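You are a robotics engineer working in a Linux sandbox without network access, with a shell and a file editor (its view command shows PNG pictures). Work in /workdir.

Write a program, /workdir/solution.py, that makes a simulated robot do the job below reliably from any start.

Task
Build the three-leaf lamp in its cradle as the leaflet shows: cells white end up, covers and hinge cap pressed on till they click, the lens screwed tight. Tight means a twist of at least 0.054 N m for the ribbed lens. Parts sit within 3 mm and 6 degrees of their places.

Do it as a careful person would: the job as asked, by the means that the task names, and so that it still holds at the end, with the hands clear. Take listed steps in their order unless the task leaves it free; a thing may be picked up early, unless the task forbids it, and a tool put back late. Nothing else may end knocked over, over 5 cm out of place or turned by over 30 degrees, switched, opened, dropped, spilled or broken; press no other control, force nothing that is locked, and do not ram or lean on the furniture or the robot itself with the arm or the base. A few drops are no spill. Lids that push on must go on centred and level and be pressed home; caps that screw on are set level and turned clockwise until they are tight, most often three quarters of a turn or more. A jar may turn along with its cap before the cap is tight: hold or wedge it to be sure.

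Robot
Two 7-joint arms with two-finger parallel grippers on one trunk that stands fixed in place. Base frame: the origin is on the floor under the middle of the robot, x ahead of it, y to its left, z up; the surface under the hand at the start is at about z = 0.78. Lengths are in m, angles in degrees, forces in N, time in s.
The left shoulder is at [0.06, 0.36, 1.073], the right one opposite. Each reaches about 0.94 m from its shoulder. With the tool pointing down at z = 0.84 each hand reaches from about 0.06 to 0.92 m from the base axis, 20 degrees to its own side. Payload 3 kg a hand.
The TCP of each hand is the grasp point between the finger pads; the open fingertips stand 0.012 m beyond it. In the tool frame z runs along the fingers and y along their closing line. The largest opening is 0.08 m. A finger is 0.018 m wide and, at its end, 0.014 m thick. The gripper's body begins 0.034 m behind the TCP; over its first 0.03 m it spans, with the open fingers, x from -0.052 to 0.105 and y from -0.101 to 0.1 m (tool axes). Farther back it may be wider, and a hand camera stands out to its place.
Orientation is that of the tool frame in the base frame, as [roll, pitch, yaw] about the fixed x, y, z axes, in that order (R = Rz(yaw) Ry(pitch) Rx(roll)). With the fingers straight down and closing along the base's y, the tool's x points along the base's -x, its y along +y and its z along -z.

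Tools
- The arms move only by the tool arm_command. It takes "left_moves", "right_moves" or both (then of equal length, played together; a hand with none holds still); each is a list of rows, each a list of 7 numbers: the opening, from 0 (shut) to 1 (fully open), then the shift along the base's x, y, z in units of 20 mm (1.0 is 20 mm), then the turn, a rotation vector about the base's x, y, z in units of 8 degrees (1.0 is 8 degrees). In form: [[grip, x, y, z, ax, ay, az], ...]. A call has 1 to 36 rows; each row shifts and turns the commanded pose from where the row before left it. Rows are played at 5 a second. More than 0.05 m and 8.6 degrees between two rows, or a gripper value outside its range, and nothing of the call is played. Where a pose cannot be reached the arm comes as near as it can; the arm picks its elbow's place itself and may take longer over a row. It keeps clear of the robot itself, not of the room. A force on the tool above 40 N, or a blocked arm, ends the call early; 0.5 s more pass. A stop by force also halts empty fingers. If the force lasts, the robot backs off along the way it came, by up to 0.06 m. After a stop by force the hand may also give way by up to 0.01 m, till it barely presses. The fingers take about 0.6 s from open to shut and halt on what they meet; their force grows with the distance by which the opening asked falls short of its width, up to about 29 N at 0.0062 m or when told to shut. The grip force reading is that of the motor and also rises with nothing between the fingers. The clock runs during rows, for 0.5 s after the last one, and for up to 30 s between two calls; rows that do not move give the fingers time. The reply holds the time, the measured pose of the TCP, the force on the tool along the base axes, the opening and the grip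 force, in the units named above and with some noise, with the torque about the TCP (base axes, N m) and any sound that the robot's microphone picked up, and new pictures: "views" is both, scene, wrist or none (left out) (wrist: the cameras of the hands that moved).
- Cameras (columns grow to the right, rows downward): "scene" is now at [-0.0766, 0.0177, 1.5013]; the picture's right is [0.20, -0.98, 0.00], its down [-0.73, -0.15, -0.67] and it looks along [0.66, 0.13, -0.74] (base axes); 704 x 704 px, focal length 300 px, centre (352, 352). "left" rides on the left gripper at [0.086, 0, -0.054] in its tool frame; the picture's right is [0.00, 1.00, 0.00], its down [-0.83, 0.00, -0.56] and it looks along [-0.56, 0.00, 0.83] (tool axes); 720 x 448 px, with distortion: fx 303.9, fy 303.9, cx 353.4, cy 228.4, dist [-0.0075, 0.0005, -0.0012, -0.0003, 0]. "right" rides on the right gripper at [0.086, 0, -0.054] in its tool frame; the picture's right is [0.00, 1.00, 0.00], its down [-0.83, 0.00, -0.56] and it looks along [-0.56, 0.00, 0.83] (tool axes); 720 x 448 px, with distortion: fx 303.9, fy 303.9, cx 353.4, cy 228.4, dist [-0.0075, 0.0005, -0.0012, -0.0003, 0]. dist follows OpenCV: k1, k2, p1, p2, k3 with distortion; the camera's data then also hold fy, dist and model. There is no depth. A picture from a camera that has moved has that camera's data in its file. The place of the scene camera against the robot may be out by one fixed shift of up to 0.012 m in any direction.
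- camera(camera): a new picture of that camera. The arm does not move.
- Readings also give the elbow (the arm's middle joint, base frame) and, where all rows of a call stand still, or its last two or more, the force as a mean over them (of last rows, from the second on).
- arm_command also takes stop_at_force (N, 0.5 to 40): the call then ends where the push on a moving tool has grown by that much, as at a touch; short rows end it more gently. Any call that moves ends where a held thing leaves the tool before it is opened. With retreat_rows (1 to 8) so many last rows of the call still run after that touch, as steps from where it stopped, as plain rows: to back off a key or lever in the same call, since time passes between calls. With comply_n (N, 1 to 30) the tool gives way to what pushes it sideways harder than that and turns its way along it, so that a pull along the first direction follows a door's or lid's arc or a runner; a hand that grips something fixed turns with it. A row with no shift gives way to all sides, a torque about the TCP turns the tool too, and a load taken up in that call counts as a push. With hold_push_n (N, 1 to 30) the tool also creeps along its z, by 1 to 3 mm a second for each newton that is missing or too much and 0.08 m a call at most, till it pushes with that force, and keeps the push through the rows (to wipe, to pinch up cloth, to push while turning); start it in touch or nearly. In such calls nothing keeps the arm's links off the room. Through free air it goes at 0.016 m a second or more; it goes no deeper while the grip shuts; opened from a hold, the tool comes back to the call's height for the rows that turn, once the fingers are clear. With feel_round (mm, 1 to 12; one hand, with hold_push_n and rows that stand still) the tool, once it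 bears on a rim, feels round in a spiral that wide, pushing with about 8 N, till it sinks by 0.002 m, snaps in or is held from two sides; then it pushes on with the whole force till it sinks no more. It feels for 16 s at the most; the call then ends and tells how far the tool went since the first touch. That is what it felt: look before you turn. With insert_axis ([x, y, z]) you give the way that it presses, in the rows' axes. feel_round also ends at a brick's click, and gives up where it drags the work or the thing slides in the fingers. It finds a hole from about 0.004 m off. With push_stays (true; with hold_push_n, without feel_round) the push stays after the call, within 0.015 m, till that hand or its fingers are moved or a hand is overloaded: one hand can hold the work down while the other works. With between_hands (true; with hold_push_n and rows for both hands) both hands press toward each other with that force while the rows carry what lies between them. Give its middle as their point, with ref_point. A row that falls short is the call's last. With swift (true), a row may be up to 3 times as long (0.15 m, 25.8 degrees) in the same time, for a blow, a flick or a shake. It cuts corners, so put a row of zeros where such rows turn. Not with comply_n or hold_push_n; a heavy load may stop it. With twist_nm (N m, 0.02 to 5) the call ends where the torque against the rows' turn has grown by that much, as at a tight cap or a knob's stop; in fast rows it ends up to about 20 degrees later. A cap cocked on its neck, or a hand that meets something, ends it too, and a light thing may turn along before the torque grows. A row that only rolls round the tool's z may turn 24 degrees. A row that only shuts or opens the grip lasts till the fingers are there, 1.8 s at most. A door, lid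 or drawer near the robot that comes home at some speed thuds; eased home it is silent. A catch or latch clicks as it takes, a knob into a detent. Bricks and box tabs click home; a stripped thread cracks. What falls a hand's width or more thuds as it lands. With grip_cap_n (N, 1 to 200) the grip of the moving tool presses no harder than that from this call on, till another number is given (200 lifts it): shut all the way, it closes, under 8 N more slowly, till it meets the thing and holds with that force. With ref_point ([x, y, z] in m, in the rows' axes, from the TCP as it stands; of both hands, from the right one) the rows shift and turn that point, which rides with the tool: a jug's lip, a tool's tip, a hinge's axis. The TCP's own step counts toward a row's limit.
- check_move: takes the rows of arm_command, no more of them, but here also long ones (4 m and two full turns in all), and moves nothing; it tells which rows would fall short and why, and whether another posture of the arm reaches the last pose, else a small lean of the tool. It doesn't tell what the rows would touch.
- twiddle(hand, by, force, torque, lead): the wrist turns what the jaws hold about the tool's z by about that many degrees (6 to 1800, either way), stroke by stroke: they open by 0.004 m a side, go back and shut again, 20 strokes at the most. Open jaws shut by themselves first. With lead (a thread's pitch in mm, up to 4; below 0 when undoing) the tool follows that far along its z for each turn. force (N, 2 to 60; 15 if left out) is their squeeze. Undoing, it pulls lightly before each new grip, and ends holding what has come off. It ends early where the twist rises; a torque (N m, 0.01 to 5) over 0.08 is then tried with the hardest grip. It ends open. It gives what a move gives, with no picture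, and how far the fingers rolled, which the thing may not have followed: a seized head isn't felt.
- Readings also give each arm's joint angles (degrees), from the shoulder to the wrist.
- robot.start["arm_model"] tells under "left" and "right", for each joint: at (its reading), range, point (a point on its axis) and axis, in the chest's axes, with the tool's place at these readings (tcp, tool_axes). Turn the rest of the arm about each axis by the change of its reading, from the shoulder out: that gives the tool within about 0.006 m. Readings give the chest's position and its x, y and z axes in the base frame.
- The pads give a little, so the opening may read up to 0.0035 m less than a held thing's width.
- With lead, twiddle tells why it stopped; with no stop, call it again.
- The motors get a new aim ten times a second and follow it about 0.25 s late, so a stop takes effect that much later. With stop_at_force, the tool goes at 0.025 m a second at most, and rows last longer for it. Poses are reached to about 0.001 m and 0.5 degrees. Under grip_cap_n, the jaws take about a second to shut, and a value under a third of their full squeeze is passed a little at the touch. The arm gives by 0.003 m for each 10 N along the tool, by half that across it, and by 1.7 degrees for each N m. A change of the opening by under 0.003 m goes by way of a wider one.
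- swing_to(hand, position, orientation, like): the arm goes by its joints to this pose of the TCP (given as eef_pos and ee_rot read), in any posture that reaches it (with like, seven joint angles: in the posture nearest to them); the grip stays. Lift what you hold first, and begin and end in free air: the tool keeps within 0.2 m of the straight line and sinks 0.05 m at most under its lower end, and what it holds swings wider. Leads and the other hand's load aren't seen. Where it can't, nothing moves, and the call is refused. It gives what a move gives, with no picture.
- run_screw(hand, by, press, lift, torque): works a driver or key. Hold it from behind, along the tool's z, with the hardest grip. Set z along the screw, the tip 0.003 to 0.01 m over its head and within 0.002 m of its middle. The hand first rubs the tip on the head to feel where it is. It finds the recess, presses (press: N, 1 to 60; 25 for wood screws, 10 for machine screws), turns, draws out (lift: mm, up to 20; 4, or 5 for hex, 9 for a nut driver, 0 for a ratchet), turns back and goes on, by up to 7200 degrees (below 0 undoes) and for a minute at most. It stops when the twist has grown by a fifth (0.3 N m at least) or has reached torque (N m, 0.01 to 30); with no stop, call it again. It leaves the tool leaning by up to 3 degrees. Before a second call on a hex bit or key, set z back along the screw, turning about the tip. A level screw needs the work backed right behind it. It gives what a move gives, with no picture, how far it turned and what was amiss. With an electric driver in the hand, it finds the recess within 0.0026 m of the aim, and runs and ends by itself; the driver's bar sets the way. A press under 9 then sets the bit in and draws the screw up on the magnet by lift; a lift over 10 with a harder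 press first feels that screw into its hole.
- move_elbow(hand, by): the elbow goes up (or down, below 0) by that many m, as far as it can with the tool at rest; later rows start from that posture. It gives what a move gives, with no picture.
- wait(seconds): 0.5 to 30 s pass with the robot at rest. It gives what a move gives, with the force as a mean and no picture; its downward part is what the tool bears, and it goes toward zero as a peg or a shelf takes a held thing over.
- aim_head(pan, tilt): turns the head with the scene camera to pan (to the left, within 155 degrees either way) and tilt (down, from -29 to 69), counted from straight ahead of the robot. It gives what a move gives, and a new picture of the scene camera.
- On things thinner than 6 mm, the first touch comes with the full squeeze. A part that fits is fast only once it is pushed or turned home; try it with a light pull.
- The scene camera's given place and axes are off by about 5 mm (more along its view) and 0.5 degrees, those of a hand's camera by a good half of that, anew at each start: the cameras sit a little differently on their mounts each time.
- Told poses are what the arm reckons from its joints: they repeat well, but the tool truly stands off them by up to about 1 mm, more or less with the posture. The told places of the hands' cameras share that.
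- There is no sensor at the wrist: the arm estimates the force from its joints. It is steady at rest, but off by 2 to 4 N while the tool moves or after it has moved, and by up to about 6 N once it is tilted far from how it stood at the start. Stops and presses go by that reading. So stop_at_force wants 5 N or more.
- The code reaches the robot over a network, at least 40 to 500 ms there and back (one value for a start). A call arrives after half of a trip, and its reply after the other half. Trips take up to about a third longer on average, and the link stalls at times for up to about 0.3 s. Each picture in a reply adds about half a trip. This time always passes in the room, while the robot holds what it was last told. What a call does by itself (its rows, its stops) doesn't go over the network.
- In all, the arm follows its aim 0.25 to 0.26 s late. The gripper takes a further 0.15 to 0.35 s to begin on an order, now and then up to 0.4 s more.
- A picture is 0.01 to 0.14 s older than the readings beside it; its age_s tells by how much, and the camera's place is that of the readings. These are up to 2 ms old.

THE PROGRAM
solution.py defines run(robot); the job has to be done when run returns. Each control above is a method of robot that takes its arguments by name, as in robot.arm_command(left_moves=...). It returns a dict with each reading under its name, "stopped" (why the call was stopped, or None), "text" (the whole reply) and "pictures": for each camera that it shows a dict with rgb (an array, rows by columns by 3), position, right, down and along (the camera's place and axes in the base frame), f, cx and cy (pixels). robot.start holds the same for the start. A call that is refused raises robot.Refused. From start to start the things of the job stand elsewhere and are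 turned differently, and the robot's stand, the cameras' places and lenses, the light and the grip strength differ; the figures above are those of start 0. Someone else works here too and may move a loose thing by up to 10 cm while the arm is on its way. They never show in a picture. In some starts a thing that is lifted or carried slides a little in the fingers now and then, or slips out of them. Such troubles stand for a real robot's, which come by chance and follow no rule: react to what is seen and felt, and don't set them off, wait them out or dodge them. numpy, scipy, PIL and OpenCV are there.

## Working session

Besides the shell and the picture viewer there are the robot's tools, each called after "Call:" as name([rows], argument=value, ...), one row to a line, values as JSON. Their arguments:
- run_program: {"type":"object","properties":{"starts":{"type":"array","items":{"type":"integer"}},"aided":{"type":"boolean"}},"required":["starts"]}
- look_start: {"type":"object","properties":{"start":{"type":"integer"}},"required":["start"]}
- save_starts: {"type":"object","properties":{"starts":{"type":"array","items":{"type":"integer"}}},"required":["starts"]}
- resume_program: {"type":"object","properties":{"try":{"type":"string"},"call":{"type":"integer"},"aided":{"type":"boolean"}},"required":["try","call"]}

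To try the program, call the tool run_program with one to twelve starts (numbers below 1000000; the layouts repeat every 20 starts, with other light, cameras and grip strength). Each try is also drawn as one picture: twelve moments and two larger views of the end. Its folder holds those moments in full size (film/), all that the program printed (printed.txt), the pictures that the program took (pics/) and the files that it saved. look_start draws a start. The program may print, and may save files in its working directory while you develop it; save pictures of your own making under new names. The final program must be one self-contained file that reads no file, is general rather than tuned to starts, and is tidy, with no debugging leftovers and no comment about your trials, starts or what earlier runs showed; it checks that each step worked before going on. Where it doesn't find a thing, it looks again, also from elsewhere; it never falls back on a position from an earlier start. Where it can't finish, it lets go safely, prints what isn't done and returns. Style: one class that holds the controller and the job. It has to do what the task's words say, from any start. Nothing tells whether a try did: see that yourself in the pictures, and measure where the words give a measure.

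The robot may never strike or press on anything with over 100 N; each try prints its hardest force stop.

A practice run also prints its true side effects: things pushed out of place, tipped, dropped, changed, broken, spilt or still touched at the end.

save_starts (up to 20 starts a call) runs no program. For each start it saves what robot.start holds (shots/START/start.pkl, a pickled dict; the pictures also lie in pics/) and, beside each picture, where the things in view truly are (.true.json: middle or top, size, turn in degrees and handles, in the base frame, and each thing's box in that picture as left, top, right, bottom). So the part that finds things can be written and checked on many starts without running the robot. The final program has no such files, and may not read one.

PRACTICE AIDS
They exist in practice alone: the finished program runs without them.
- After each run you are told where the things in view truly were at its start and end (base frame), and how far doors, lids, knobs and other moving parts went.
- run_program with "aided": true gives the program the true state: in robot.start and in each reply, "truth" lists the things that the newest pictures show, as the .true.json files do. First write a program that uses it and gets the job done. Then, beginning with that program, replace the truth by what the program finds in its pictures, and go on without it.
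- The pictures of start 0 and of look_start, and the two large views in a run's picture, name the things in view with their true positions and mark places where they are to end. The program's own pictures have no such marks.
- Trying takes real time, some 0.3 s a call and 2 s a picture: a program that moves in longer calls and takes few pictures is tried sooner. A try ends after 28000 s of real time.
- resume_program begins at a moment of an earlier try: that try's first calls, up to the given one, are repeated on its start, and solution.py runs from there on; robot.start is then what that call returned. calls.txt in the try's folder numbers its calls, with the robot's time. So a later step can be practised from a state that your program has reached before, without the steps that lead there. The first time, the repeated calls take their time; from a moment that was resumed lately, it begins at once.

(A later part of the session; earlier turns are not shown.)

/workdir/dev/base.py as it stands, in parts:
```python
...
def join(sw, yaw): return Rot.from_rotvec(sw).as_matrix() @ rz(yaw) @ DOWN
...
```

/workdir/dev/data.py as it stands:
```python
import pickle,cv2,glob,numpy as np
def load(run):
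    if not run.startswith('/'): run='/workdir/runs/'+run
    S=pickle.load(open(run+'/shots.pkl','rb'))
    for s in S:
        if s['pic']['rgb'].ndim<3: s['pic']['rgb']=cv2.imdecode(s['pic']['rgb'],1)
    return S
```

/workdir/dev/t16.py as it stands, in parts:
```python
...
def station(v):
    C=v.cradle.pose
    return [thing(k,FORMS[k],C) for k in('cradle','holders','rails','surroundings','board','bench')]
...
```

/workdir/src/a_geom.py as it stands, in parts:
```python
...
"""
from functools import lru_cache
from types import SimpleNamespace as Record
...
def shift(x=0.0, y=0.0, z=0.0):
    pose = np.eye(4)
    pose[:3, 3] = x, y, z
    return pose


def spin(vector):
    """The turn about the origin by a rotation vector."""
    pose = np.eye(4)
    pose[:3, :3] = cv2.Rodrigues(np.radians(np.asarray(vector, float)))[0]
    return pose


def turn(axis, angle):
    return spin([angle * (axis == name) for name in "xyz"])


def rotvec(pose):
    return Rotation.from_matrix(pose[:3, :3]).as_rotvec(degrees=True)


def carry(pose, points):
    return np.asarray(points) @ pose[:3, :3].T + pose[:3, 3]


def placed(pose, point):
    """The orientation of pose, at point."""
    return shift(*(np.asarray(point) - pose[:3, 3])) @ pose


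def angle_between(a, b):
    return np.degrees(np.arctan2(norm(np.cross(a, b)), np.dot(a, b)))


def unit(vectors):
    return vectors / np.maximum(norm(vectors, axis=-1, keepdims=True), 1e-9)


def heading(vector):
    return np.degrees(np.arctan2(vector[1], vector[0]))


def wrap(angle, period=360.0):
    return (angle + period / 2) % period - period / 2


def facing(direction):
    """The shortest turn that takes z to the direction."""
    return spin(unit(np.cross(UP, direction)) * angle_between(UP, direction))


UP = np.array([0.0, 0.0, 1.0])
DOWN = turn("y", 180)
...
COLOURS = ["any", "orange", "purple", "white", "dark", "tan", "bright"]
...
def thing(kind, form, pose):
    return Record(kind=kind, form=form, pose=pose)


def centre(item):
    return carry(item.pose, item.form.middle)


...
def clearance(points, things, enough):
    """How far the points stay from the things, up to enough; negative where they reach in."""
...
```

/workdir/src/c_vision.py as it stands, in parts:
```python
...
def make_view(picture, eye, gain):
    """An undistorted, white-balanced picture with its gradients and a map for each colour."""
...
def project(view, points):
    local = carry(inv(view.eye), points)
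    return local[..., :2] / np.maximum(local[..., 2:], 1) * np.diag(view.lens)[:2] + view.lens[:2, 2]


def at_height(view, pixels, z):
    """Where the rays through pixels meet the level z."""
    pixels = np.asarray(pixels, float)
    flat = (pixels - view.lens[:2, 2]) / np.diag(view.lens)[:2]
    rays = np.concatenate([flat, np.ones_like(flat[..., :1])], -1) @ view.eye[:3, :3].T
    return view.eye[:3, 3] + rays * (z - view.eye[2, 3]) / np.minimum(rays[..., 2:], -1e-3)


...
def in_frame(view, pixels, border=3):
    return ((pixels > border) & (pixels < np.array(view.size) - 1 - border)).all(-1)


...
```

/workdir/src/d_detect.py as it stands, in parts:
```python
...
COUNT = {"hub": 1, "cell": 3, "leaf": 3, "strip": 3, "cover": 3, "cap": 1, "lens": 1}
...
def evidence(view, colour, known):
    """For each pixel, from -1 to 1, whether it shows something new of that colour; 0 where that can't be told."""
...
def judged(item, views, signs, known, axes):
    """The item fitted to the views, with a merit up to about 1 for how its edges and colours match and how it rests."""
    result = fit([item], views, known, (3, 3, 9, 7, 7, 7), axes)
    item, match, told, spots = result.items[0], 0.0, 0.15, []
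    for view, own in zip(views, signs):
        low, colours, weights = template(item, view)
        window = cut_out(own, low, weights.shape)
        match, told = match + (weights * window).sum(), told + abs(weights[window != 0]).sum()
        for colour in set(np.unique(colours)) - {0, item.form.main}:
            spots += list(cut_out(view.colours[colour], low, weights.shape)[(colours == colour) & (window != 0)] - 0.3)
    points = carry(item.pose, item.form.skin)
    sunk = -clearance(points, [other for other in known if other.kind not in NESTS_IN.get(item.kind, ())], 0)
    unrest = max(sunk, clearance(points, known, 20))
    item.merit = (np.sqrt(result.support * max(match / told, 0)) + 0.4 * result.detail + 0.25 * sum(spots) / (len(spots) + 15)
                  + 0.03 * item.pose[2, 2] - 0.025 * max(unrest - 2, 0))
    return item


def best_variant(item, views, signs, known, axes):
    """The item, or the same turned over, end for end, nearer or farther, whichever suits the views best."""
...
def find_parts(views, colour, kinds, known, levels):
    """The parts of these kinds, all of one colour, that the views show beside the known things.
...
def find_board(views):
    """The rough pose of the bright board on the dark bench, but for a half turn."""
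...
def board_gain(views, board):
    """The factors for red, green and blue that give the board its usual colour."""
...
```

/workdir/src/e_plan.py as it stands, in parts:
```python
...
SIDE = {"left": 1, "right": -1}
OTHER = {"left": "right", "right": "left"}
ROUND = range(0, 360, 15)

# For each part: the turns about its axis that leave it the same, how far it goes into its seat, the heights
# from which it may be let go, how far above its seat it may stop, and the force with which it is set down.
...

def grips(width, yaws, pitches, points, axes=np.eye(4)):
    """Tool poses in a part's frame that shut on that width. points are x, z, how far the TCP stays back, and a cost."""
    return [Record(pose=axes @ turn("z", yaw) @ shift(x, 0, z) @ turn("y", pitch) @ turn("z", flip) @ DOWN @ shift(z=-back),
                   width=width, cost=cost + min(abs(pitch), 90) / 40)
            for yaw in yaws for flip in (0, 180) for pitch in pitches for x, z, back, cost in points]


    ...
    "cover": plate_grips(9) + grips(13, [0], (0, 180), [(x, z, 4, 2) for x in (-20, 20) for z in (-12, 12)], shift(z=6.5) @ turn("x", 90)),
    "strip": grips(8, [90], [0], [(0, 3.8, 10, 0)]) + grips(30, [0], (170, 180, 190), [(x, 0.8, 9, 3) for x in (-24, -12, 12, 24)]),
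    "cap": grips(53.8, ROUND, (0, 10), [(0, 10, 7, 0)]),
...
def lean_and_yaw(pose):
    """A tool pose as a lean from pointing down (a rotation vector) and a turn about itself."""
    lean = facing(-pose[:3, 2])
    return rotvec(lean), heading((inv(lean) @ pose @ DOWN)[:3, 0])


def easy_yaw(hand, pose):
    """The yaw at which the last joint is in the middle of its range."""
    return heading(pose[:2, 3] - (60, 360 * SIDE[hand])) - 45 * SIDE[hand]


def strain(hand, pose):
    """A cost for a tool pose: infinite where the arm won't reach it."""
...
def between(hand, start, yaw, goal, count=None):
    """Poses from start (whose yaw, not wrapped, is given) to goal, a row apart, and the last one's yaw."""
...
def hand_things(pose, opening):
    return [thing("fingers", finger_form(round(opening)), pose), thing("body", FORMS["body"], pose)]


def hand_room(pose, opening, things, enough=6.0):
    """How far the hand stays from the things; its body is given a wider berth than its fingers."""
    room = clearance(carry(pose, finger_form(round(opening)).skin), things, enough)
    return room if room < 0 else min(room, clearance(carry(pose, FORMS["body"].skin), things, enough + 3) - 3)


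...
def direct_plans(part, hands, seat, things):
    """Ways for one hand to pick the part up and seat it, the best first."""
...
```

```bash
cd /workdir; python - <<'E'
s=open('src/e_plan.py').read()
a=s.index('# For each part: the turns'); b=s.index('def grips(')
s=s[:a]+'''# For each part: the turns about its axis that leave it the same, how far it goes into its seat, the heights from
# which it may be let go, how far beyond that the hand aims and how far short it may stop, and the force it may use.
FITTING = {
    "hub": Record(turns=(0, 120, 240), entry=26, drops=(0, 6, 12, 16), beyond=1, slack=4, force=8),
    "cell": Record(turns=ROUND, entry=36, drops=(10, 14, 18, 22), beyond=0, slack=5, force=7),
    "leaf": Record(turns=(0,), entry=7, drops=(0,), beyond=2, slack=2, force=6),
    "strip": Record(turns=(0, 180), entry=10, drops=(0, 9.6), beyond=3, slack=1.2, force=6),
    "cover": Record(turns=(0, 180), entry=4, drops=(0,), beyond=8, slack=0.8, force=16),
    "cap": Record(turns=ROUND, entry=14, drops=(0,), beyond=12, slack=0.8, force=24),
    "lens": Record(turns=ROUND, entry=4, drops=(0,), beyond=3, slack=1.5, force=6)}
SNAPS = ("cover", "cap")


'''+s[b:]
s=s.replace('''"strip": grips(8, [90], [0], [(0, 3.8, 10, 0)]) + grips(30''','''"strip": grips(8, [90], [0], [(0, 3.8, 10, 0)]) + grips(12, [0], [0], [(0, 3.8, 10, 0.5)])
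    + grips(30''')
open('src/e_plan.py','w').write(s)
E
cat > src/f_job.py <<'E'


# ---------------------------------------------------------------- the job

class Setback(Exception):
    """Something did not work out; the job looks again and tries anew."""


class LampBuilder:
    """Drives the two arms and keeps track of where everything is."""

    def __init__(self, robot):
        self.robot, self.reply = robot, robot.start
        self.bias = {hand: np.zeros(3) for hand in SIDE}
        self.aim = {hand: self.tool(hand) for hand in SIDE}
        self.opening = dict.fromkeys(SIDE, 80.0)
        self.gain = dict.fromkeys(SIDE, np.ones(3))
        self.mount = dict.fromkeys(SIDE, shift(86, 0, -54) @ turn("z", 90) @ turn("x", -34.23))
        self.held = {}
        self.cradle = None
        self.station, self.loose, self.built = [], [], {}
        self.last_seen = {}

    # ------------------------------------------------------------ moving

    def tool(self, hand):
        pose = shift(*(1000 * np.array(self.reply[hand + "_eef_pos"]) + self.bias[hand]))
        pose[:3, :3] = Rotation.from_euler("xyz", self.reply[hand + "_ee_rot"], degrees=True).as_matrix()
        return pose

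    def width(self, hand):
        return 1000 * self.reply[hand + "_width"]

    def world(self, without=None):
        return [item for item in [*self.station, *self.built.values(), *self.loose] if item is not without]

    def in_hand(self, hand, tool):
        return [thing(item.kind, item.form, tool @ item.pose) for holder, item in self.held.items() if holder == hand]

    def path(self, hand, corners, count=None):
        """The poses of the rows that lead from the present aim through the corners, with a halt at each."""
        joints, poses = self.reply[hand + "_joint angles"], [self.aim[hand]]
        yaw = SIDE[hand] * (joints[6] - joints[0] - joints[2])
        yaw += wrap(lean_and_yaw(poses[0])[1] - yaw)
        for corner in corners:
            steps, yaw = between(hand, poses[-1], yaw, corner, count)
            poses += steps + steps[-1:] * (not count)
        return poses

    def rows(self, hand, poses):
        return [[self.opening[hand] / 80, *((b[:3, 3] - a[:3, 3]) / 20).tolist(), *(rotvec(b @ inv(a)) / 8).tolist()]
                for a, b in zip(poses, poses[1:])]

    def reaches(self, hand, corners):
        rows = self.rows(hand, self.path(hand, corners, 36 // len(corners)))
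        return "fall short" not in self.robot.check_move(**{hand + "_moves": rows})["text"]

    def move(self, hand, *corners, force=None):
        """Moves in straight lines; with a force, only till it touches. Tells whether it got there."""
        rows = self.rows(hand, self.path(hand, corners))
        options = {"stop_at_force": force} if force else {}
        for first in range(0, len(rows), 36):
            self.reply = self.robot.arm_command(**{hand + "_moves": rows[first:first + 36]}, **options)
            if self.reply["stopped"]:
                break
        miss = self.tool(hand)[:3, 3] - corners[-1][:3, 3]
        astray = norm(rotvec(inv(corners[-1]) @ self.tool(hand))) > 3 or norm(miss) > 4
        arrived = not self.reply["stopped"] and not astray
        self.aim[hand] = shift(*(0.5 * miss)) @ corners[-1] if arrived else self.tool(hand)
        self.check_hold(hand)
        if not arrived and not force:
            raise Setback(f"the {hand} hand did not get where it was sent ({self.reply['stopped']})")
        return arrived

    def check_hold(self, hand):
        item = self.held.get(hand)
        if item and self.width(hand) < max(item.width - 6, 2):
            self.last_seen[item.kind] = self.tool(hand)[:3, 3]
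            del self.held[hand]
            raise Setback(f"the {item.kind} slipped out of the fingers")

    def grip(self, hand, opening):
        self.opening[hand] = min(float(opening), 80.0)
        self.reply = self.robot.arm_command(**{hand + "_moves": self.rows(hand, [self.aim[hand]] * 2)})

    def travel(self, hand, goal):
        """Goes up, across and down to the goal, no higher than it takes to pass over everything."""
        start = self.aim[hand]
        things = self.world() + hand_things(self.aim[OTHER[hand]], 80)
        opening = max(self.opening[hand], self.width(hand))

        def free(pose):
            loads = (carry(item.pose, item.form.skin) for item in self.in_hand(hand, pose))
            return min(hand_room(pose, opening, things, 20), *(clearance(load, things, 20) for load in loads), 20) > 17

        for height in max(start[2, 3], goal[2, 3]) + np.arange(0, 260, 20):
            corners = [placed(pose, (*pose[:2, 3], height)) for pose in (start, goal)]
            if all(free(pose) for pose in self.path(hand, corners) if pose[2, 3] > height - 0.01):
                break
        self.move(hand, *[corner for corner, pose in zip(corners, (start, goal)) if height > pose[2, 3] + 1], goal)

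    def park(self, hand):
        goal = shift(400, 520 * SIDE[hand], 1130) @ DOWN
        if norm(self.aim[hand][:3, 3] - goal[:3, 3]) > 20:
            self.travel(hand, goal)

    def hands_for(self, point):
        """The hands that may work at the point, each with a cost."""
        return {hand: norm(point[:2] - (60, 360 * side)) / 300 + 0.3 * (self.aim[hand][2, 3] > 1100)
                for hand, side in SIDE.items() if side * point[1] > -200}

    # ------------------------------------------------------------ looking

    def view(self, hand, picture, tool):
        view = make_view(picture, tool @ self.mount[hand], self.gain[hand])
        view.tool, view.picture, view.hand = tool, picture, hand
        view.fingers = hand_things(tool, self.width(hand))[:1] + hand_things(self.tool(OTHER[hand]), self.width(OTHER[hand]))
        return view

    def look(self, hand):
        return self.view(hand, self.robot.camera(camera=hand)["pictures"][hand], self.tool(hand))

    def look_from(self, hand, pose):
        self.opening[hand] = 80.0
        self.travel(hand, pose)
        return self.look(hand)

    def find_station(self):
        """Finds the board with the cradle, and calibrates both hand cameras on the way."""
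        views = []
        for x, y in ((470, 220), (600, 260), (470, 520), (330, 260)):
            views += [self.look_from(hand, shift(x, y * side, 1130) @ DOWN) for hand, side in SIDE.items()]
            board = find_board(views)
            rivals = [fit([thing(kind, FORMS[kind], board @ turn("z", yaw) @ shift(x=-24)) for kind in ("cradle", "board")],
                          views, [], (8, 8, 4, 0.2, 0.2, 1.5)) for yaw in (0, 180)]
            best = max(rivals, key=lambda result: result.support)
            if best.support > 0.25:
                break
        else:
            raise Setback("the cradle is nowhere to be seen")
        self.set_station(best.items[0].pose)
        survey = []
        for hand in ("right", "left"):
            survey += self.calibrate(hand, [view for view in views if view.hand == hand])
        leaflet = thing("leaflet", FORMS["leaflet"], self.cradle.pose @ shift(172, 20, -8))
        self.station += fit([leaflet], survey, self.station, (12, 40, 0.3, 0.05, 0.05, 2)).items
        self.scan(survey, list(COUNT))

    def set_station(self, pose):
        pose = shift(*pose[:3, 3]) @ turn("z", heading(pose[:3, 0]))
        self.station = [thing(kind, FORMS[kind], pose) for kind in ("cradle", "board", "holders", "bench", "rails", "surroundings")]
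        self.cradle = self.station[0]

    def calibrate(self, hand, earlier):
        """Works out the camera's colour cast and mount from the finger pads and the level cradle.

        Gives two views of that hand's half of the bench.
        """
        side, origin = SIDE[hand], self.cradle.pose
        self.park(OTHER[hand])
        poses = [origin @ shift(-30, side * y, 272) @ DOWN for y in (360, 140)]
        poses += [shift(*origin[:3, 3]) @ turn("z", -side * yaw) @ shift(-45, 0, 180) @ DOWN for yaw in (0, 60, 120)]
        shots = [self.look_from(hand, pose) for pose in poses]
        self.gain[hand] = board_gain(shots[:2], origin)
        views = [self.view(hand, shot.picture, shot.tool) for shot in shots + earlier]

        def fit_pads(spread):
            own = [Record(**{**vars(view), "eye": self.mount[hand], "fingers": []}) for view in views]
            self.set_mount(hand, views, inv(fit([thing("pads", FORMS["pads"], np.eye(4))], own, [], spread).motion))

        fit_pads((3, 3, 4, 0.02, 0.02, 0.02))
        cradle = fit([self.cradle], views[2:5], [], (5, 5, 3, 0.5, 0.5, 1)).items[0]
        self.set_station(cradle.pose)
        tilts = [rotvec(inv(view.tool) @ inv(fit([self.cradle], [view], [], (2, 2, 2, 0.5, 0.5, 0.5)).motion) @ view.tool)
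                 for view in views[2:5]]
        self.set_mount(hand, views, spin(np.median(tilts, axis=0) * (1, 1, 0)))
        fit_pads((0.7, 0.7, 0.7, 0.01, 0.01, 0.5))
        self.set_station(fit([self.cradle], views[2:5], [], (1.5, 1.5, 1.5, 0.01, 0.01, 0.5)).items[0].pose)
        return views[:2]

    def set_mount(self, hand, views, correction):
        self.mount[hand] = correction @ self.mount[hand]
        for view in views:
            view.eye = view.tool @ self.mount[hand]

    def levels(self, view, pixel):
        """The heights on which a part that shows at this pixel may lie: the bench, the board or the cradle."""
        top, levels = self.cradle.pose[2, 3], []
        x, y, _ = carry(inv(self.cradle.pose), at_height(view, pixel, top + 10))
        if -150 < x < 300 and -570 < y < 650:
            levels.append(top if -110 < x < 160 and abs(y) < 395 else top - 8)
        if self.built and norm(at_height(view, pixel, top + 85)[:2] - self.cradle.pose[:2, 3]) < 135:
            levels.append(top + 78)
        return levels

    def scan(self, views, wanted):
        """Brings the loose parts up to date with the views, and looks for more of the wanted kinds."""
        wanted = set(wanted)
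        for item in list(self.loose):
            if all(in_frame(view, project(view, centre(item)), 30) for view in views):
                others = self.world(item)
                signs = [evidence(view, COLOURS[item.form.main], others) for view in views]
                axes = facing(centre(item) - views[0].eye[:3, 3])
                fresh = judged(item, views, signs, others, axes)
                if item.kind in wanted:
                    fresh = best_variant(fresh, views, signs, others, axes)
                if fresh.merit > 0.55:
                    item.pose, item.merit = fresh.pose, fresh.merit
                elif fresh.shown > 0.5:
                    self.loose = [other for other in self.loose if other is not item]
                    self.last_seen[item.kind] = centre(item)
                    wanted.add(item.kind)
        missing = [kind for kind in COUNT if (kind, COUNT[kind] - 1) not in self.built]
        for colour in sorted({FORMS[kind].main for kind in wanted}, key=lambda colour: COLOURS[colour] == "white"):
            kinds = [kind for kind in missing if FORMS[kind].main == colour]
            self.loose += find_parts(views, COLOURS[colour], kinds, self.world(), self.levels)

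    def look_around(self, point, kind, yaw=0):
        """Scans the place from two sides, near by, and gives the two views."""
        hands = self.hands_for(point)
        hand = min(hands, key=hands.get)
        self.park(OTHER[hand])
        views = []
        for side in (1, -1):
            pose = shift(*point[:2], max(point[2] + 125, 930)) @ turn("z", yaw) @ shift(-35, 45 * side * SIDE[hand]) @ DOWN
            while strain(hand, pose) == np.inf or hand_room(pose, 80, self.world(), 25) < 20:
                pose = shift(*(15 * unit((300, 200 * SIDE[hand], 1100) - pose[:3, 3]))) @ pose
            views.append(self.look_from(hand, pose))
        self.scan(views, [kind])
        return views

    def locate(self, kind, seat):
        """A loose part of that kind, just seen from near by, with the views that show it."""
        spots = [carry(self.cradle.pose, (x, y, 0)) for x in (-40, 160) for y in (-440, -220, 0, 220, 440)]
        spots.sort(key=lambda spot: norm(spot - self.last_seen.get(kind, spots[2])))
        spots = [(self.last_seen[kind] * (1, 1, 0), 0)] * (kind in self.last_seen) + [(spot, yaw) for yaw in (0, -60) for spot in spots]
        for _ in range(30):
            parts = [item for item in self.loose if item.kind == kind]
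            if parts:
                part = max(parts, key=lambda item: (norm(item.pose[:3, 3] - seat[:3, 3]) < 50, item.merit > 0.6, -item.pose[2, 2]))
                point = centre(part)
                views = self.look_around(point, kind)
                near = [item for item in self.loose if item.kind == kind and norm(centre(item) - point) < 30 and item.merit > 0.55]
                if near:
                    return max(near, key=lambda item: item.merit), views
                self.loose = [item for item in self.loose if item is not part]
            elif spots:
                spot, yaw = spots.pop(0)
                self.look_around(spot, kind, yaw)
        raise Setback(f"no {kind} is to be found")

    def register(self, hand):
        """Takes a view, and corrects the hand's place by where the cradle and the lamp show in it."""
        view = self.look(hand)
        others = self.loose + self.in_hand(hand, view.tool)
        result = fit([self.cradle, *self.built.values()], [view], others, (0.7, 0.7, 0.7, 0.005, 0.005, 0.005))
        if result.support > 0.3:
            correction = view.tool[:3, 3] - carry(result.motion, view.tool[:3, 3])
            self.bias[hand] = self.bias[hand] + correction
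            self.aim[hand], view.eye, view.tool = (shift(*correction) @ pose for pose in (self.aim[hand], view.eye, view.tool))
        return view

    def measure_held(self, hand, view):
        """Updates how the part sits in the fingers, and gives its pose."""
        item = self.in_hand(hand, view.tool)[0]
        result = fit([item], [view], self.world(), (2, 0.4, 2, 1.5, 4, 1.5), view.tool)
        if result.support < 0.6 or result.off > 2.5:
            rivals = [fit([item], [view], self.world(), (size, 0.6, size, 3, 2 * size, 3), view.tool) for size in (5, 10)]
            result = max(result, *rivals, key=lambda rival: rival.support + rival.detail)
        if result.support < 0.25:
            raise Setback(f"the {item.kind} does not show in the fingers as it should")
        self.held[hand].pose = inv(view.tool) @ result.items[0].pose
        return result.items[0].pose

    # ------------------------------------------------------------ handling parts

    def seat(self, kind, index):
        """Where the part belongs, going by how the parts before it truly sit."""
        cradle, arm = self.cradle.pose, turn("z", 120 * index)
        if kind == "hub":
            return cradle @ shift(z=8)
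        hub = self.built["hub", 0].pose
        if kind == "cell":
            return hub @ arm @ turn("z", 60) @ shift(14.5, 0, 36)
        if kind == "leaf":
            pin, fence = carry(inv(cradle) @ hub @ arm, (34.1, 0, 68.5)), carry(arm, (114, 0, 0))
            return cradle @ shift(*pin[:2], 69.2) @ turn("z", heading(pin - fence)) @ shift(x=-50.8)
        base, z = {"strip": (("leaf", index), 3), "cover": (("leaf", index), 9), "cap": (("hub", 0), 73), "lens": (("cap", 0), 23.5)}[kind]
        return self.built[base].pose @ shift(z=z)

    def plan(self, part, seat):
        """The best way to take the part to its seat that the arm can follow."""
        for plan, _ in zip(direct_plans(part, self.hands_for(centre(part)), seat, self.world(part)), range(25)):
            pose = part.pose @ plan.grip.pose
            corners = [shift(z=60) @ pose, pose, shift(z=120) @ pose, shift(z=60) @ plan.seating.pose, plan.seating.pose]
            if self.reaches(plan.hand, corners):
                return plan
        raise Setback(f"no hand can take the {part.kind} to its place")

    def grasp(self, hand, part, grip, opening, views):
        """Comes up to the part, makes sure that it is still there, and shuts the fingers on it."""
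        self.opening[hand] = opening
        self.travel(hand, part.pose @ grip.pose @ shift(z=-45))
        view, others = self.look(hand), self.world(part)
        result = fit([part], [view] + views, others, (1.5, 1.5, 1.5, 2, 2, 2))
        check = fit(result.items, [view], others, (0.4, 0.4, 0.4, 0.5, 0.5, 0.5))
        if check.support < 0.35 or result.off > 5:
            raise Setback(f"the {part.kind} is not where it was")
        part.pose = check.items[0].pose
        goal = part.pose @ grip.pose
        self.move(hand, goal @ shift(z=-30))
        self.aim[hand] = placed(self.aim[hand], self.tool(hand)[:3, 3])
        self.move(hand, goal @ shift(z=2 * (grip.width < 13)), force=6 if grip.width < 13 else 8)
        if norm(self.tool(hand)[:3, 3] - goal[:3, 3]) > 3.5:
            raise Setback(f"the fingers met something on their way to the {part.kind}")
        self.grip(hand, 0)
        if not -4 < self.width(hand) - grip.width < 2:
            raise Setback(f"the fingers did not shut on the {part.kind} as they should")
        self.loose = [item for item in self.loose if item is not part]
        self.held[hand] = thing(part.kind, part.form, inv(grip.pose))
        self.held[hand].width, self.held[hand].origin = grip.width, part.pose

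    def let_go(self, hand):
        """Opens the fingers a little and draws back; gives the pose in which the part was left."""
        item = self.held.pop(hand)
        pose = self.tool(hand) @ item.pose
        self.grip(hand, item.width + 7)
        self.move(hand, self.aim[hand] @ shift(z=-30))
        return pose

    def insert(self, hand, seat, seating):
        """Brings the held part over its seat by sight and lowers it in by feel. Tells whether it snapped home."""
        kind = self.held[hand].kind
        fitting, seat = FITTING[kind], seat @ seating.turn

        def goal(height, nudge=(0, 0)):
            return seat @ shift(*nudge, height) @ inv(self.held[hand].pose)

        self.travel(hand, goal(fitting.entry + 28))
        self.measure_held(hand, self.register(hand))
        for nudge in ((0, 0), (0, 0), (0.8, 0), (-0.8, 0), (0, 0.8), (0, -0.8)):
            self.move(hand, goal(fitting.entry + 7, nudge))
            self.measure_held(hand, self.register(hand))
            self.aim[hand] = self.tool(hand)
            self.move(hand, goal(fitting.entry + 3, nudge))
            self.aim[hand] = self.tool(hand)
            self.move(hand, goal(fitting.entry + 2, nudge), goal(seating.drop - fitting.beyond, nudge), force=fitting.force)
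            if kind in SNAPS and self.clicked():
                return True
            offset = inv(seat) @ self.measure_held(hand, self.register(hand))
            if offset[2, 3] < seating.drop + fitting.slack and angle_between(offset[:3, 2], UP) < 3:
                return False
            self.move(hand, shift(z=fitting.entry + 8 - min(offset[2, 3], fitting.entry)) @ self.aim[hand])
        raise Setback(f"the {kind} does not go into its place")

    def clicked(self):
        return any(sound in str(self.reply.get("heard", "")) for sound in ("snap", "click"))

    def press(self, hand, item, force):
        """Presses on the middle of the part with the shut fingers. Tells whether it snapped home."""
        top = placed(self.aim[hand], carry(item.pose, (0, 0, item.form.high[2] + 12)))
        top = placed(turn("z", lean_and_yaw(top)[1]) @ DOWN, top[:3, 3])
        self.opening[hand] = 0.0
        self.travel(hand, shift(z=25) @ top)
        self.move(hand, shift(z=-6 - force / 2) @ top, force=force)
        snapped = self.clicked()
        self.move(hand, shift(z=25) @ top)
        return snapped

    def inspect(self, hand, kind, seat, expected):
        """Looks at a part that was just let go; gives it as it shows, and how it lies to its seat."""
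        above = placed(turn("z", lean_and_yaw(self.aim[hand])[1]) @ DOWN, carry(seat, (0, 0, FORMS[kind].high[2] + 60)))
        self.opening[hand] = 80.0
        self.travel(hand, above)
        view = self.register(hand)
        for key, item in self.built.items():
            others = self.world(item) + [thing(kind, FORMS[kind], seat)]
            result = fit([item], [view], others, (0.4, 0.4, 0.1, 0.2, 0.2, 0.5))
            if result.support > 0.45 and result.shown > 0.3:
                item.pose = result.items[0].pose
        sideways = 0.5 if kind == "cell" else 1.5
        rivals = [fit([thing(kind, FORMS[kind], pose)], [view], self.world(), spread)
                  for pose, spread in ((seat, (sideways, sideways, 1.5, 1.5, 1.5, 2)), (expected, (2, 2, 3, 4, 4, 3)),
                                       (shift(z=5) @ seat, (2, 2, 4, 8, 8, 4)))]
        result = max(rivals, key=lambda rival: rival.support + 0.5 * rival.detail + 0.04 * (rival is rivals[0]))
        item = result.items[0]
        item.merit = result.support
        return item, view

    def install(self, kind, index):
        """Fetches a part, seats it and checks it."""
        seat = self.seat(kind, index)
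        part, views = self.locate(kind, seat)
        plan = self.plan(part, seat)
        hand = plan.hand
        self.park(OTHER[hand])
        self.grasp(hand, part, plan.grip, plan.opening, views)
        self.move(hand, shift(z=40) @ self.aim[hand])
        snapped = self.insert(hand, seat, plan.seating)
        expected = self.let_go(hand)
        seat = seat @ plan.seating.turn
        for _ in range(3):
            item, view = self.inspect(hand, kind, seat, expected)
            offset = inv(seat) @ item.pose
            aside, height, tilt = norm(offset[:2, 3]), offset[2, 3], angle_between(offset[:3, 2], UP)
            in_line = item.merit > 0.3 and aside < 2.5 and tilt < 3.5 and (kind != "hub" or abs(heading(offset[:3, 0])) < 5)
            if in_line and height < 2 and (snapped or kind not in SNAPS):
                level = seat @ shift(*offset[:2, 3]) @ turn("z", heading(offset[:3, 0]))
                item = fit([thing(kind, item.form, level)], [view], self.world(), (1, 1, 0.2, 0.4, 0.4, 1.5)).items[0]
                self.built[kind, index] = thing(kind, item.form, item.pose @ inv(plan.seating.turn))
                return
            if not in_line or kind not in ("hub", "cell", *SNAPS):
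                break
            snapped = self.press(hand, item, 30 if kind in SNAPS else 10) or kind in SNAPS and height < 1
        self.loose.append(item)
        raise Setback(f"the {kind} does not sit right")

    def screw_lens(self):
        """Turns the lens down on its thread till it is tight."""
        cap = self.built["cap", 0].pose
        hands = self.hands_for(cap[:3, 3])
        hand = min(hands, key=hands.get)
        self.park(OTHER[hand])
        goal = placed(turn("z", easy_yaw(hand, cap)) @ DOWN, carry(cap, (0, 0, 40)))
        self.opening[hand] = 66.0
        self.travel(hand, shift(z=45) @ goal)
        self.register(hand)
        if not self.move(hand, goal, force=10):
            raise Setback("the fingers met something on their way to the lens")
        for _ in range(4):
            self.reply = self.robot.twiddle(hand=hand, by=600, force=15, torque=0.075, lead=2.0)
            self.aim[hand] = self.tool(hand)
            if "twist" in str(self.reply["stopped"]):
                break
        else:
            raise Setback("the lens does not get tight")
        self.move(hand, shift(z=40) @ self.aim[hand])

    def recover(self):
        """After a setback: puts back what a hand still holds, and lifts the hands clear."""
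        for hand in SIDE:
            if hand in self.held:
                item = self.held[hand]
                goal = item.origin @ inv(item.pose)
                self.travel(hand, shift(z=40) @ goal)
                self.move(hand, shift(z=-1) @ goal, force=6)
                part = thing(item.kind, item.form, self.let_go(hand))
                part.merit = 0.7
                self.loose.append(part)
            elif self.aim[hand][2, 3] < 960:
                self.grip(hand, self.width(hand) + 7)
                self.move(hand, self.aim[hand] @ shift(z=-35))

    def persist(self, step, *arguments):
        """Does a step, over again after each setback. Tells whether it was done."""
        for _ in range(7):
            try:
                step(*arguments)
                return True
            except (Setback, self.robot.Refused) as setback:
                print("setback:", setback)
            for _ in range(3):
                with suppress(Setback, self.robot.Refused):
                    self.recover()
                    break
        return False

    def build(self):
        steps = [("finding the cradle", self.find_station)]
        steps += [(f"{kind} {index + 1} of {count}", self.install, kind, index) for kind, count in COUNT.items() for index in range(count)]
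        steps += [("screwing the lens tight", self.screw_lens)]
        while steps and self.persist(*steps[0][1:]):
            steps.pop(0)
        for hand in SIDE:
            self.persist(self.park, hand)
        print("not done: " + ", ".join(step[0] for step in steps) if steps else "the lamp is built")


def run(robot):
    LampBuilder(robot).build()
E
sed -i 's/^from functools import lru_cache/from contextlib import suppress\nfrom functools import lru_cache/' src/a_geom.py
sed -i 's/    item.merit = (np.sqrt/    item.shown = result.shown\n    item.merit = (np.sqrt/' src/d_detect.py
python - <<'E'
import numpy as np
from scipy.spatial.transform import Rotation as R
print(R.from_euler('xyz',[-34.23,0,90],degrees=True).as_matrix().round(2), (R.from_euler('z',90,degrees=True)*R.from_euler('x',-34.23,degrees=True)).as_matrix().round(2))
E
python - <<'E'
import sys,json; sys.path.insert(0,'/workdir/dev')
from data import load
s=load('010_start12')[-1]; print(json.dumps(s['truth'])[:900])
E
ls runs/012_start23 runs/012_start23/pics | head -20; cat runs/012_start23/pics/$(ls runs/012_start23/pics | grep json | head -2 | tail -1) | head -c 900
```

```text
[[ 0.   -0.83 -0.56]
 [ 1.    0.    0.  ]
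 [-0.   -0.56  0.83]] [[ 0.   -0.83 -0.56]
 [ 1.    0.    0.  ]
 [-0.   -0.56  0.83]]
[{"name": "orange hub", "centre": [0.607, 0.0, 0.834], "size": [0.079, 0.07, 0.075], "yaw": -89.0, "tilt": 0, "foot_top_z": [0.796, 0.871]}, {"name": "grey leaf", "centre": [0.56, 0.068, 0.863], "size": [0.097, 0.04, 0.013], "yaw": 119.0, "tilt": 0, "foot_top_z": [0.857, 0.87]}, {"name": "light strip", "centre": [0.558, -0.076, 0.862], "size": [0.074, 0.03, 0.005], "yaw": -120.0, "tilt": 0, "foot_top_z": [0.86, 0.865]}, {"name": "grey leaf", "centre": [0.679, 0.0, 0.863], "size": [0.097, 0.04, 0.013], "yaw": 1.0, "tilt": 0, "foot_top_z": [0.857, 0.87]}, {"name": "light strip", "centre": [0.686, 0.0, 0.862], "size": [0.074, 0.03, 0.005], "yaw": 1.0, "tilt": 0, "foot_top_z": [0.86, 0.865]}, {"name": "grey leaf", "centre": [0.561, -0.07, 0.863], "size": [0.097, 0.04, 0.013], "yaw": -120.0, "tilt": 0, "foot_top_z": [0.857, 0.87]}, {"name": "light strip", "centre": [0.558, 0.074, 0.862], "siz
runs/012_start23:
calls.txt
film
film.png
pics
printed.txt
shots.pkl
solution.py

runs/012_start23/pics:
000_left.json
000_left.png
000_right.json
000_right.png
000_scene.json
000_scene.png
003_left.json
003_left.png
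006_left.json
006_left.png
{"position": [0.4941, -0.3517, 1.1447], "right": [-0.0001, 1.0, 0.0004], "down": [0.8268, -0.0002, 0.5627], "along": [0.5627, 0.0005, -0.8268], "f": 303.9, "cx": 353.4, "cy": 228.4, "fy": 303.9, "dist": [-0.0075, 0.0005, -0.0012, -0.0003, 0], "model": "radial", "age_s": 0.044}
```

```bash
cd /workdir; ls; wc -l src/*.py; cat src/a_geom.py
```

```text
dev
pics
runs
shots
solution.py
src
start0
v
  230 src/a_geom.py
  111 src/b_models.py
  184 src/c_vision.py
  164 src/d_detect.py
  157 src/e_plan.py
  480 src/f_job.py
 1326 total
"""Builds the three-leaf lamp in its cradle with two arms and their hand cameras.

Lengths are in mm and angles in degrees. A pose is a 4 x 4 matrix in the base frame.
Every part is modelled as a few convex solids; the same models serve to find the parts in
pictures, to measure how they sit in the fingers, and to keep the hands clear of things.
"""
from contextlib import suppress
from functools import lru_cache
from types import SimpleNamespace as Record

import cv2
import numpy as np
from numpy.linalg import inv, norm
from scipy.spatial import ConvexHull
from scipy.spatial.transform import Rotation


# ---------------------------------------------------------------- poses

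def shift(x=0.0, y=0.0, z=0.0):
    pose = np.eye(4)
    pose[:3, 3] = x, y, z
    return pose


def spin(vector):
    """The turn about the origin by a rotation vector."""
    pose = np.eye(4)
    pose[:3, :3] = cv2.Rodrigues(np.radians(np.asarray(vector, float)))[0]
    return pose


def turn(axis, angle):
    return spin([angle * (axis == name) for name in "xyz"])


def rotvec(pose):
    return Rotation.from_matrix(pose[:3, :3]).as_rotvec(degrees=True)


def carry(pose, points):
    return np.asarray(points) @ pose[:3, :3].T + pose[:3, 3]


def placed(pose, point):
    """The orientation of pose, at point."""
    return shift(*(np.asarray(point) - pose[:3, 3])) @ pose


def angle_between(a, b):
    return np.degrees(np.arctan2(norm(np.cross(a, b)), np.dot(a, b)))


def unit(vectors):
    return vectors / np.maximum(norm(vectors, axis=-1, keepdims=True), 1e-9)


def heading(vector):
    return np.degrees(np.arctan2(vector[1], vector[0]))


def wrap(angle, period=360.0):
    return (angle + period / 2) % period - period / 2


def facing(direction):
    """The shortest turn that takes z to the direction."""
    return spin(unit(np.cross(UP, direction)) * angle_between(UP, direction))


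UP = np.array([0.0, 0.0, 1.0])
DOWN = turn("y", 180)


# ---------------------------------------------------------------- solids

COLOURS = ["any", "orange", "purple", "white", "dark", "tan", "bright"]


def solid(points, colour=None, hides=True):
    """A convex solid. Without a colour its edges are not looked for in pictures."""
    return Record(points=np.asarray(points, float), colour=colour, hides=hides)


def box(xs, ys, zs, colour=None):
    return solid([(x, y, z) for x in xs for y in ys for z in zs], colour)


def ring(radius, z, sides=36):
    angles = np.linspace(0, 2 * np.pi, sides, endpoint=False)
    radius *= 2 / (1 + np.cos(np.pi / sides))
    return np.c_[radius * np.cos(angles), radius * np.sin(angles), np.full(sides, z)]


def lathe(profile, colour=None, sides=36, hides=True):
    return solid(np.vstack([ring(radius, z, sides) for radius, z in profile]), colour, hides)


def outline(length, width, corner, z):
    """A rectangle with round corners."""
    arc = [(np.cos(a), np.sin(a)) for a in np.linspace(0, np.pi / 2, 4)]
    quarter = np.array([(length / 2 + corner * (c - 1), width / 2 + corner * (s - 1), z) for c, s in arc])
    half = np.vstack([quarter, quarter[::-1] * (-1, 1, 1)])
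    return np.vstack([half, half * (-1, -1, 1)])


def slab(length, width, corner, profile, colour, hides=True):
    layers = [outline(length - 2 * inset, width - 2 * inset, corner - inset, z) for inset, z in profile]
    return solid(np.vstack(layers), colour, hides)


def moved(pose, solids):
    return [solid(carry(pose, s.points), s.colour, s.hides) for s in solids]


def threefold(solids):
    return [s for angle in (0, 120, 240) for s in moved(turn("z", angle), solids)]


def loop(points, normal=UP):
    """A closed line that shows on a face, as edges."""
    return [(a, b, normal, normal) for a, b in zip(points, np.roll(points, -1, axis=0))]


def hull_edges(hull):
    for face, neighbours in enumerate(hull.neighbors):
        for corner, other in enumerate(neighbours):
            first, second = hull.equations[[face, other], :3]
            if other > face and first @ second < 0.99999:
                a, b = hull.points[np.delete(hull.simplices[face], corner)]
                yield a, b, first, second


def edge_points(edges, colour):
    """Rows of point, step along the edge, the normals of its two faces, and colour."""
    rows = [np.empty((0, 13))]
    for a, b, first, second in edges:
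        count = max(1, round(norm(b - a) / 1.2))
        points = a + np.outer((np.arange(count) + 0.5) / count, b - a)
        rows.append(np.c_[points, np.tile(np.r_[(b - a) / count, first, second, COLOURS.index(colour)], (count, 1))])
    return np.vstack(rows)


def flush(rows, hull):
    """Which edge points show no edge, because the hull carries one of their faces on."""
    def inside(one, two):
        points = rows[:, :3] + 0.3 * (one * rows[:, 6:9] + two * rows[:, 9:12])
        return (points @ hull.equations[:, :3].T + hull.equations[:, 3]).max(1) < 0

    return (inside(1, -1) | inside(-1, 1)) & ~inside(1, 1)


def skin(hull, spacing):
    """Points spread over the faces of a hull."""
    points = []
    for corners in hull.points[hull.simplices]:
        apex = np.argmax(norm(np.roll(corners, 1, 0) - np.roll(corners, -1, 0), axis=1))
        a, b, c = np.roll(corners, -apex, 0)
        u, v = np.meshgrid(*(np.linspace(0, 1, int(norm(p - a) / spacing) + 2) for p in (b, c)))
        points.append(a + np.c_[u[u + v < 1.001], v[u + v < 1.001]] @ np.array([b - a, c - a]))
    points = np.vstack(points)
    return points[np.unique((points / (0.6 * spacing)).round(), axis=0, return_index=True)[1]]


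def shape(solids, marks=(), mark_colour="any", spacing=3.0):
    """Solids and marks, with their planes, points along their edges and points on their skin."""
    hulls = [ConvexHull(s.points) for s in solids]
    rows = [edge_points(marks, mark_colour)]
    for s, hull in zip(solids, hulls):
        if s.colour:
            own = edge_points(hull_edges(hull), s.colour)
            for other, other_hull in zip(solids, hulls):
                if other is not s and other.colour == s.colour:
                    own = own[~flush(own, other_hull)]
            rows.append(own)
    rows = np.vstack(rows)
    bend = (rows[:, 6:9] * rows[:, 9:12]).sum(1)
    planes = [np.unique(hull.equations.round(4), axis=0) for s, hull in zip(solids, hulls) if s.hides]
    corners = np.vstack([s.points for s in solids])
    middle = (corners.min(0) + corners.max(0)) / 2 * (0, 0, 1)
    return Record(
        solids=solids, corners=corners, low=corners.min(0), high=corners.max(0), middle=middle,
        radius=norm(corners - middle, axis=1).max(),
        planes=np.vstack(planes).astype(np.float32), starts=np.cumsum([0] + [len(p) for p in planes[:-1]]),
        points=rows[:, :3], steps=rows[:, 3:6], first=rows[:, 6:9], second=rows[:, 9:12], colours=rows[:, 12],
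        sharp=(bend < 0.6) | (bend > 0.99999), main=np.bincount(rows[:, 12].astype(int), minlength=1).argmax(),
        skin=np.vstack([skin(hull, spacing) for hull in hulls]) if spacing else corners)


def thing(kind, form, pose):
    return Record(kind=kind, form=form, pose=pose)


def centre(item):
    return carry(item.pose, item.form.middle)


def distances(form, points):
    """How far points (in the frame of the form) lie outside it; negative inside."""
    heights = points.astype(np.float32) @ form.planes[:, :3].T + form.planes[:, 3]
    return np.maximum.reduceat(heights, form.starts, axis=1).min(1)


def hidden(points, eye, item, margin):
    """Which points the item, grown by margin, hides from the eye."""
    back = inv(item.pose)
    points, eye, form = carry(back, points), carry(back, eye), item.form
    rays, to_middle = points - eye, form.middle - eye
    along = np.clip(rays @ to_middle / (rays * rays).sum(1), 0, 1)
    result = norm(along[:, None] * rays - to_middle, axis=1) < form.radius + 1
    if result.any():
        near = points[result].astype(np.float32) @ form.planes[:, :3].T + form.planes[:, 3] - margin
        far = (form.planes[:, :3] @ eye + form.planes[:, 3] - margin).astype(np.float32)
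        cross = near / np.where(near == far, 1, near - far)
        enter = np.where(near > 0, np.where(far > 0, 2, cross), 0)
        leave = np.where(far > 0, np.where(near > 0, -1, cross), 1)
        result[result] = (np.maximum.reduceat(enter, form.starts, axis=1)
                          < np.minimum.reduceat(leave, form.starts, axis=1)).any(1)
    return result


def clearance(points, things, enough):
    """How far the points stay from the things, up to enough; negative where they reach in."""
    least = enough
    for item in things:
        local = carry(inv(item.pose), points)
        local = local[((local > item.form.low - enough) & (local < item.form.high + enough)).all(1)]
        if len(local):
            least = min(least, float(distances(item.form, local).min()))
    return least
```

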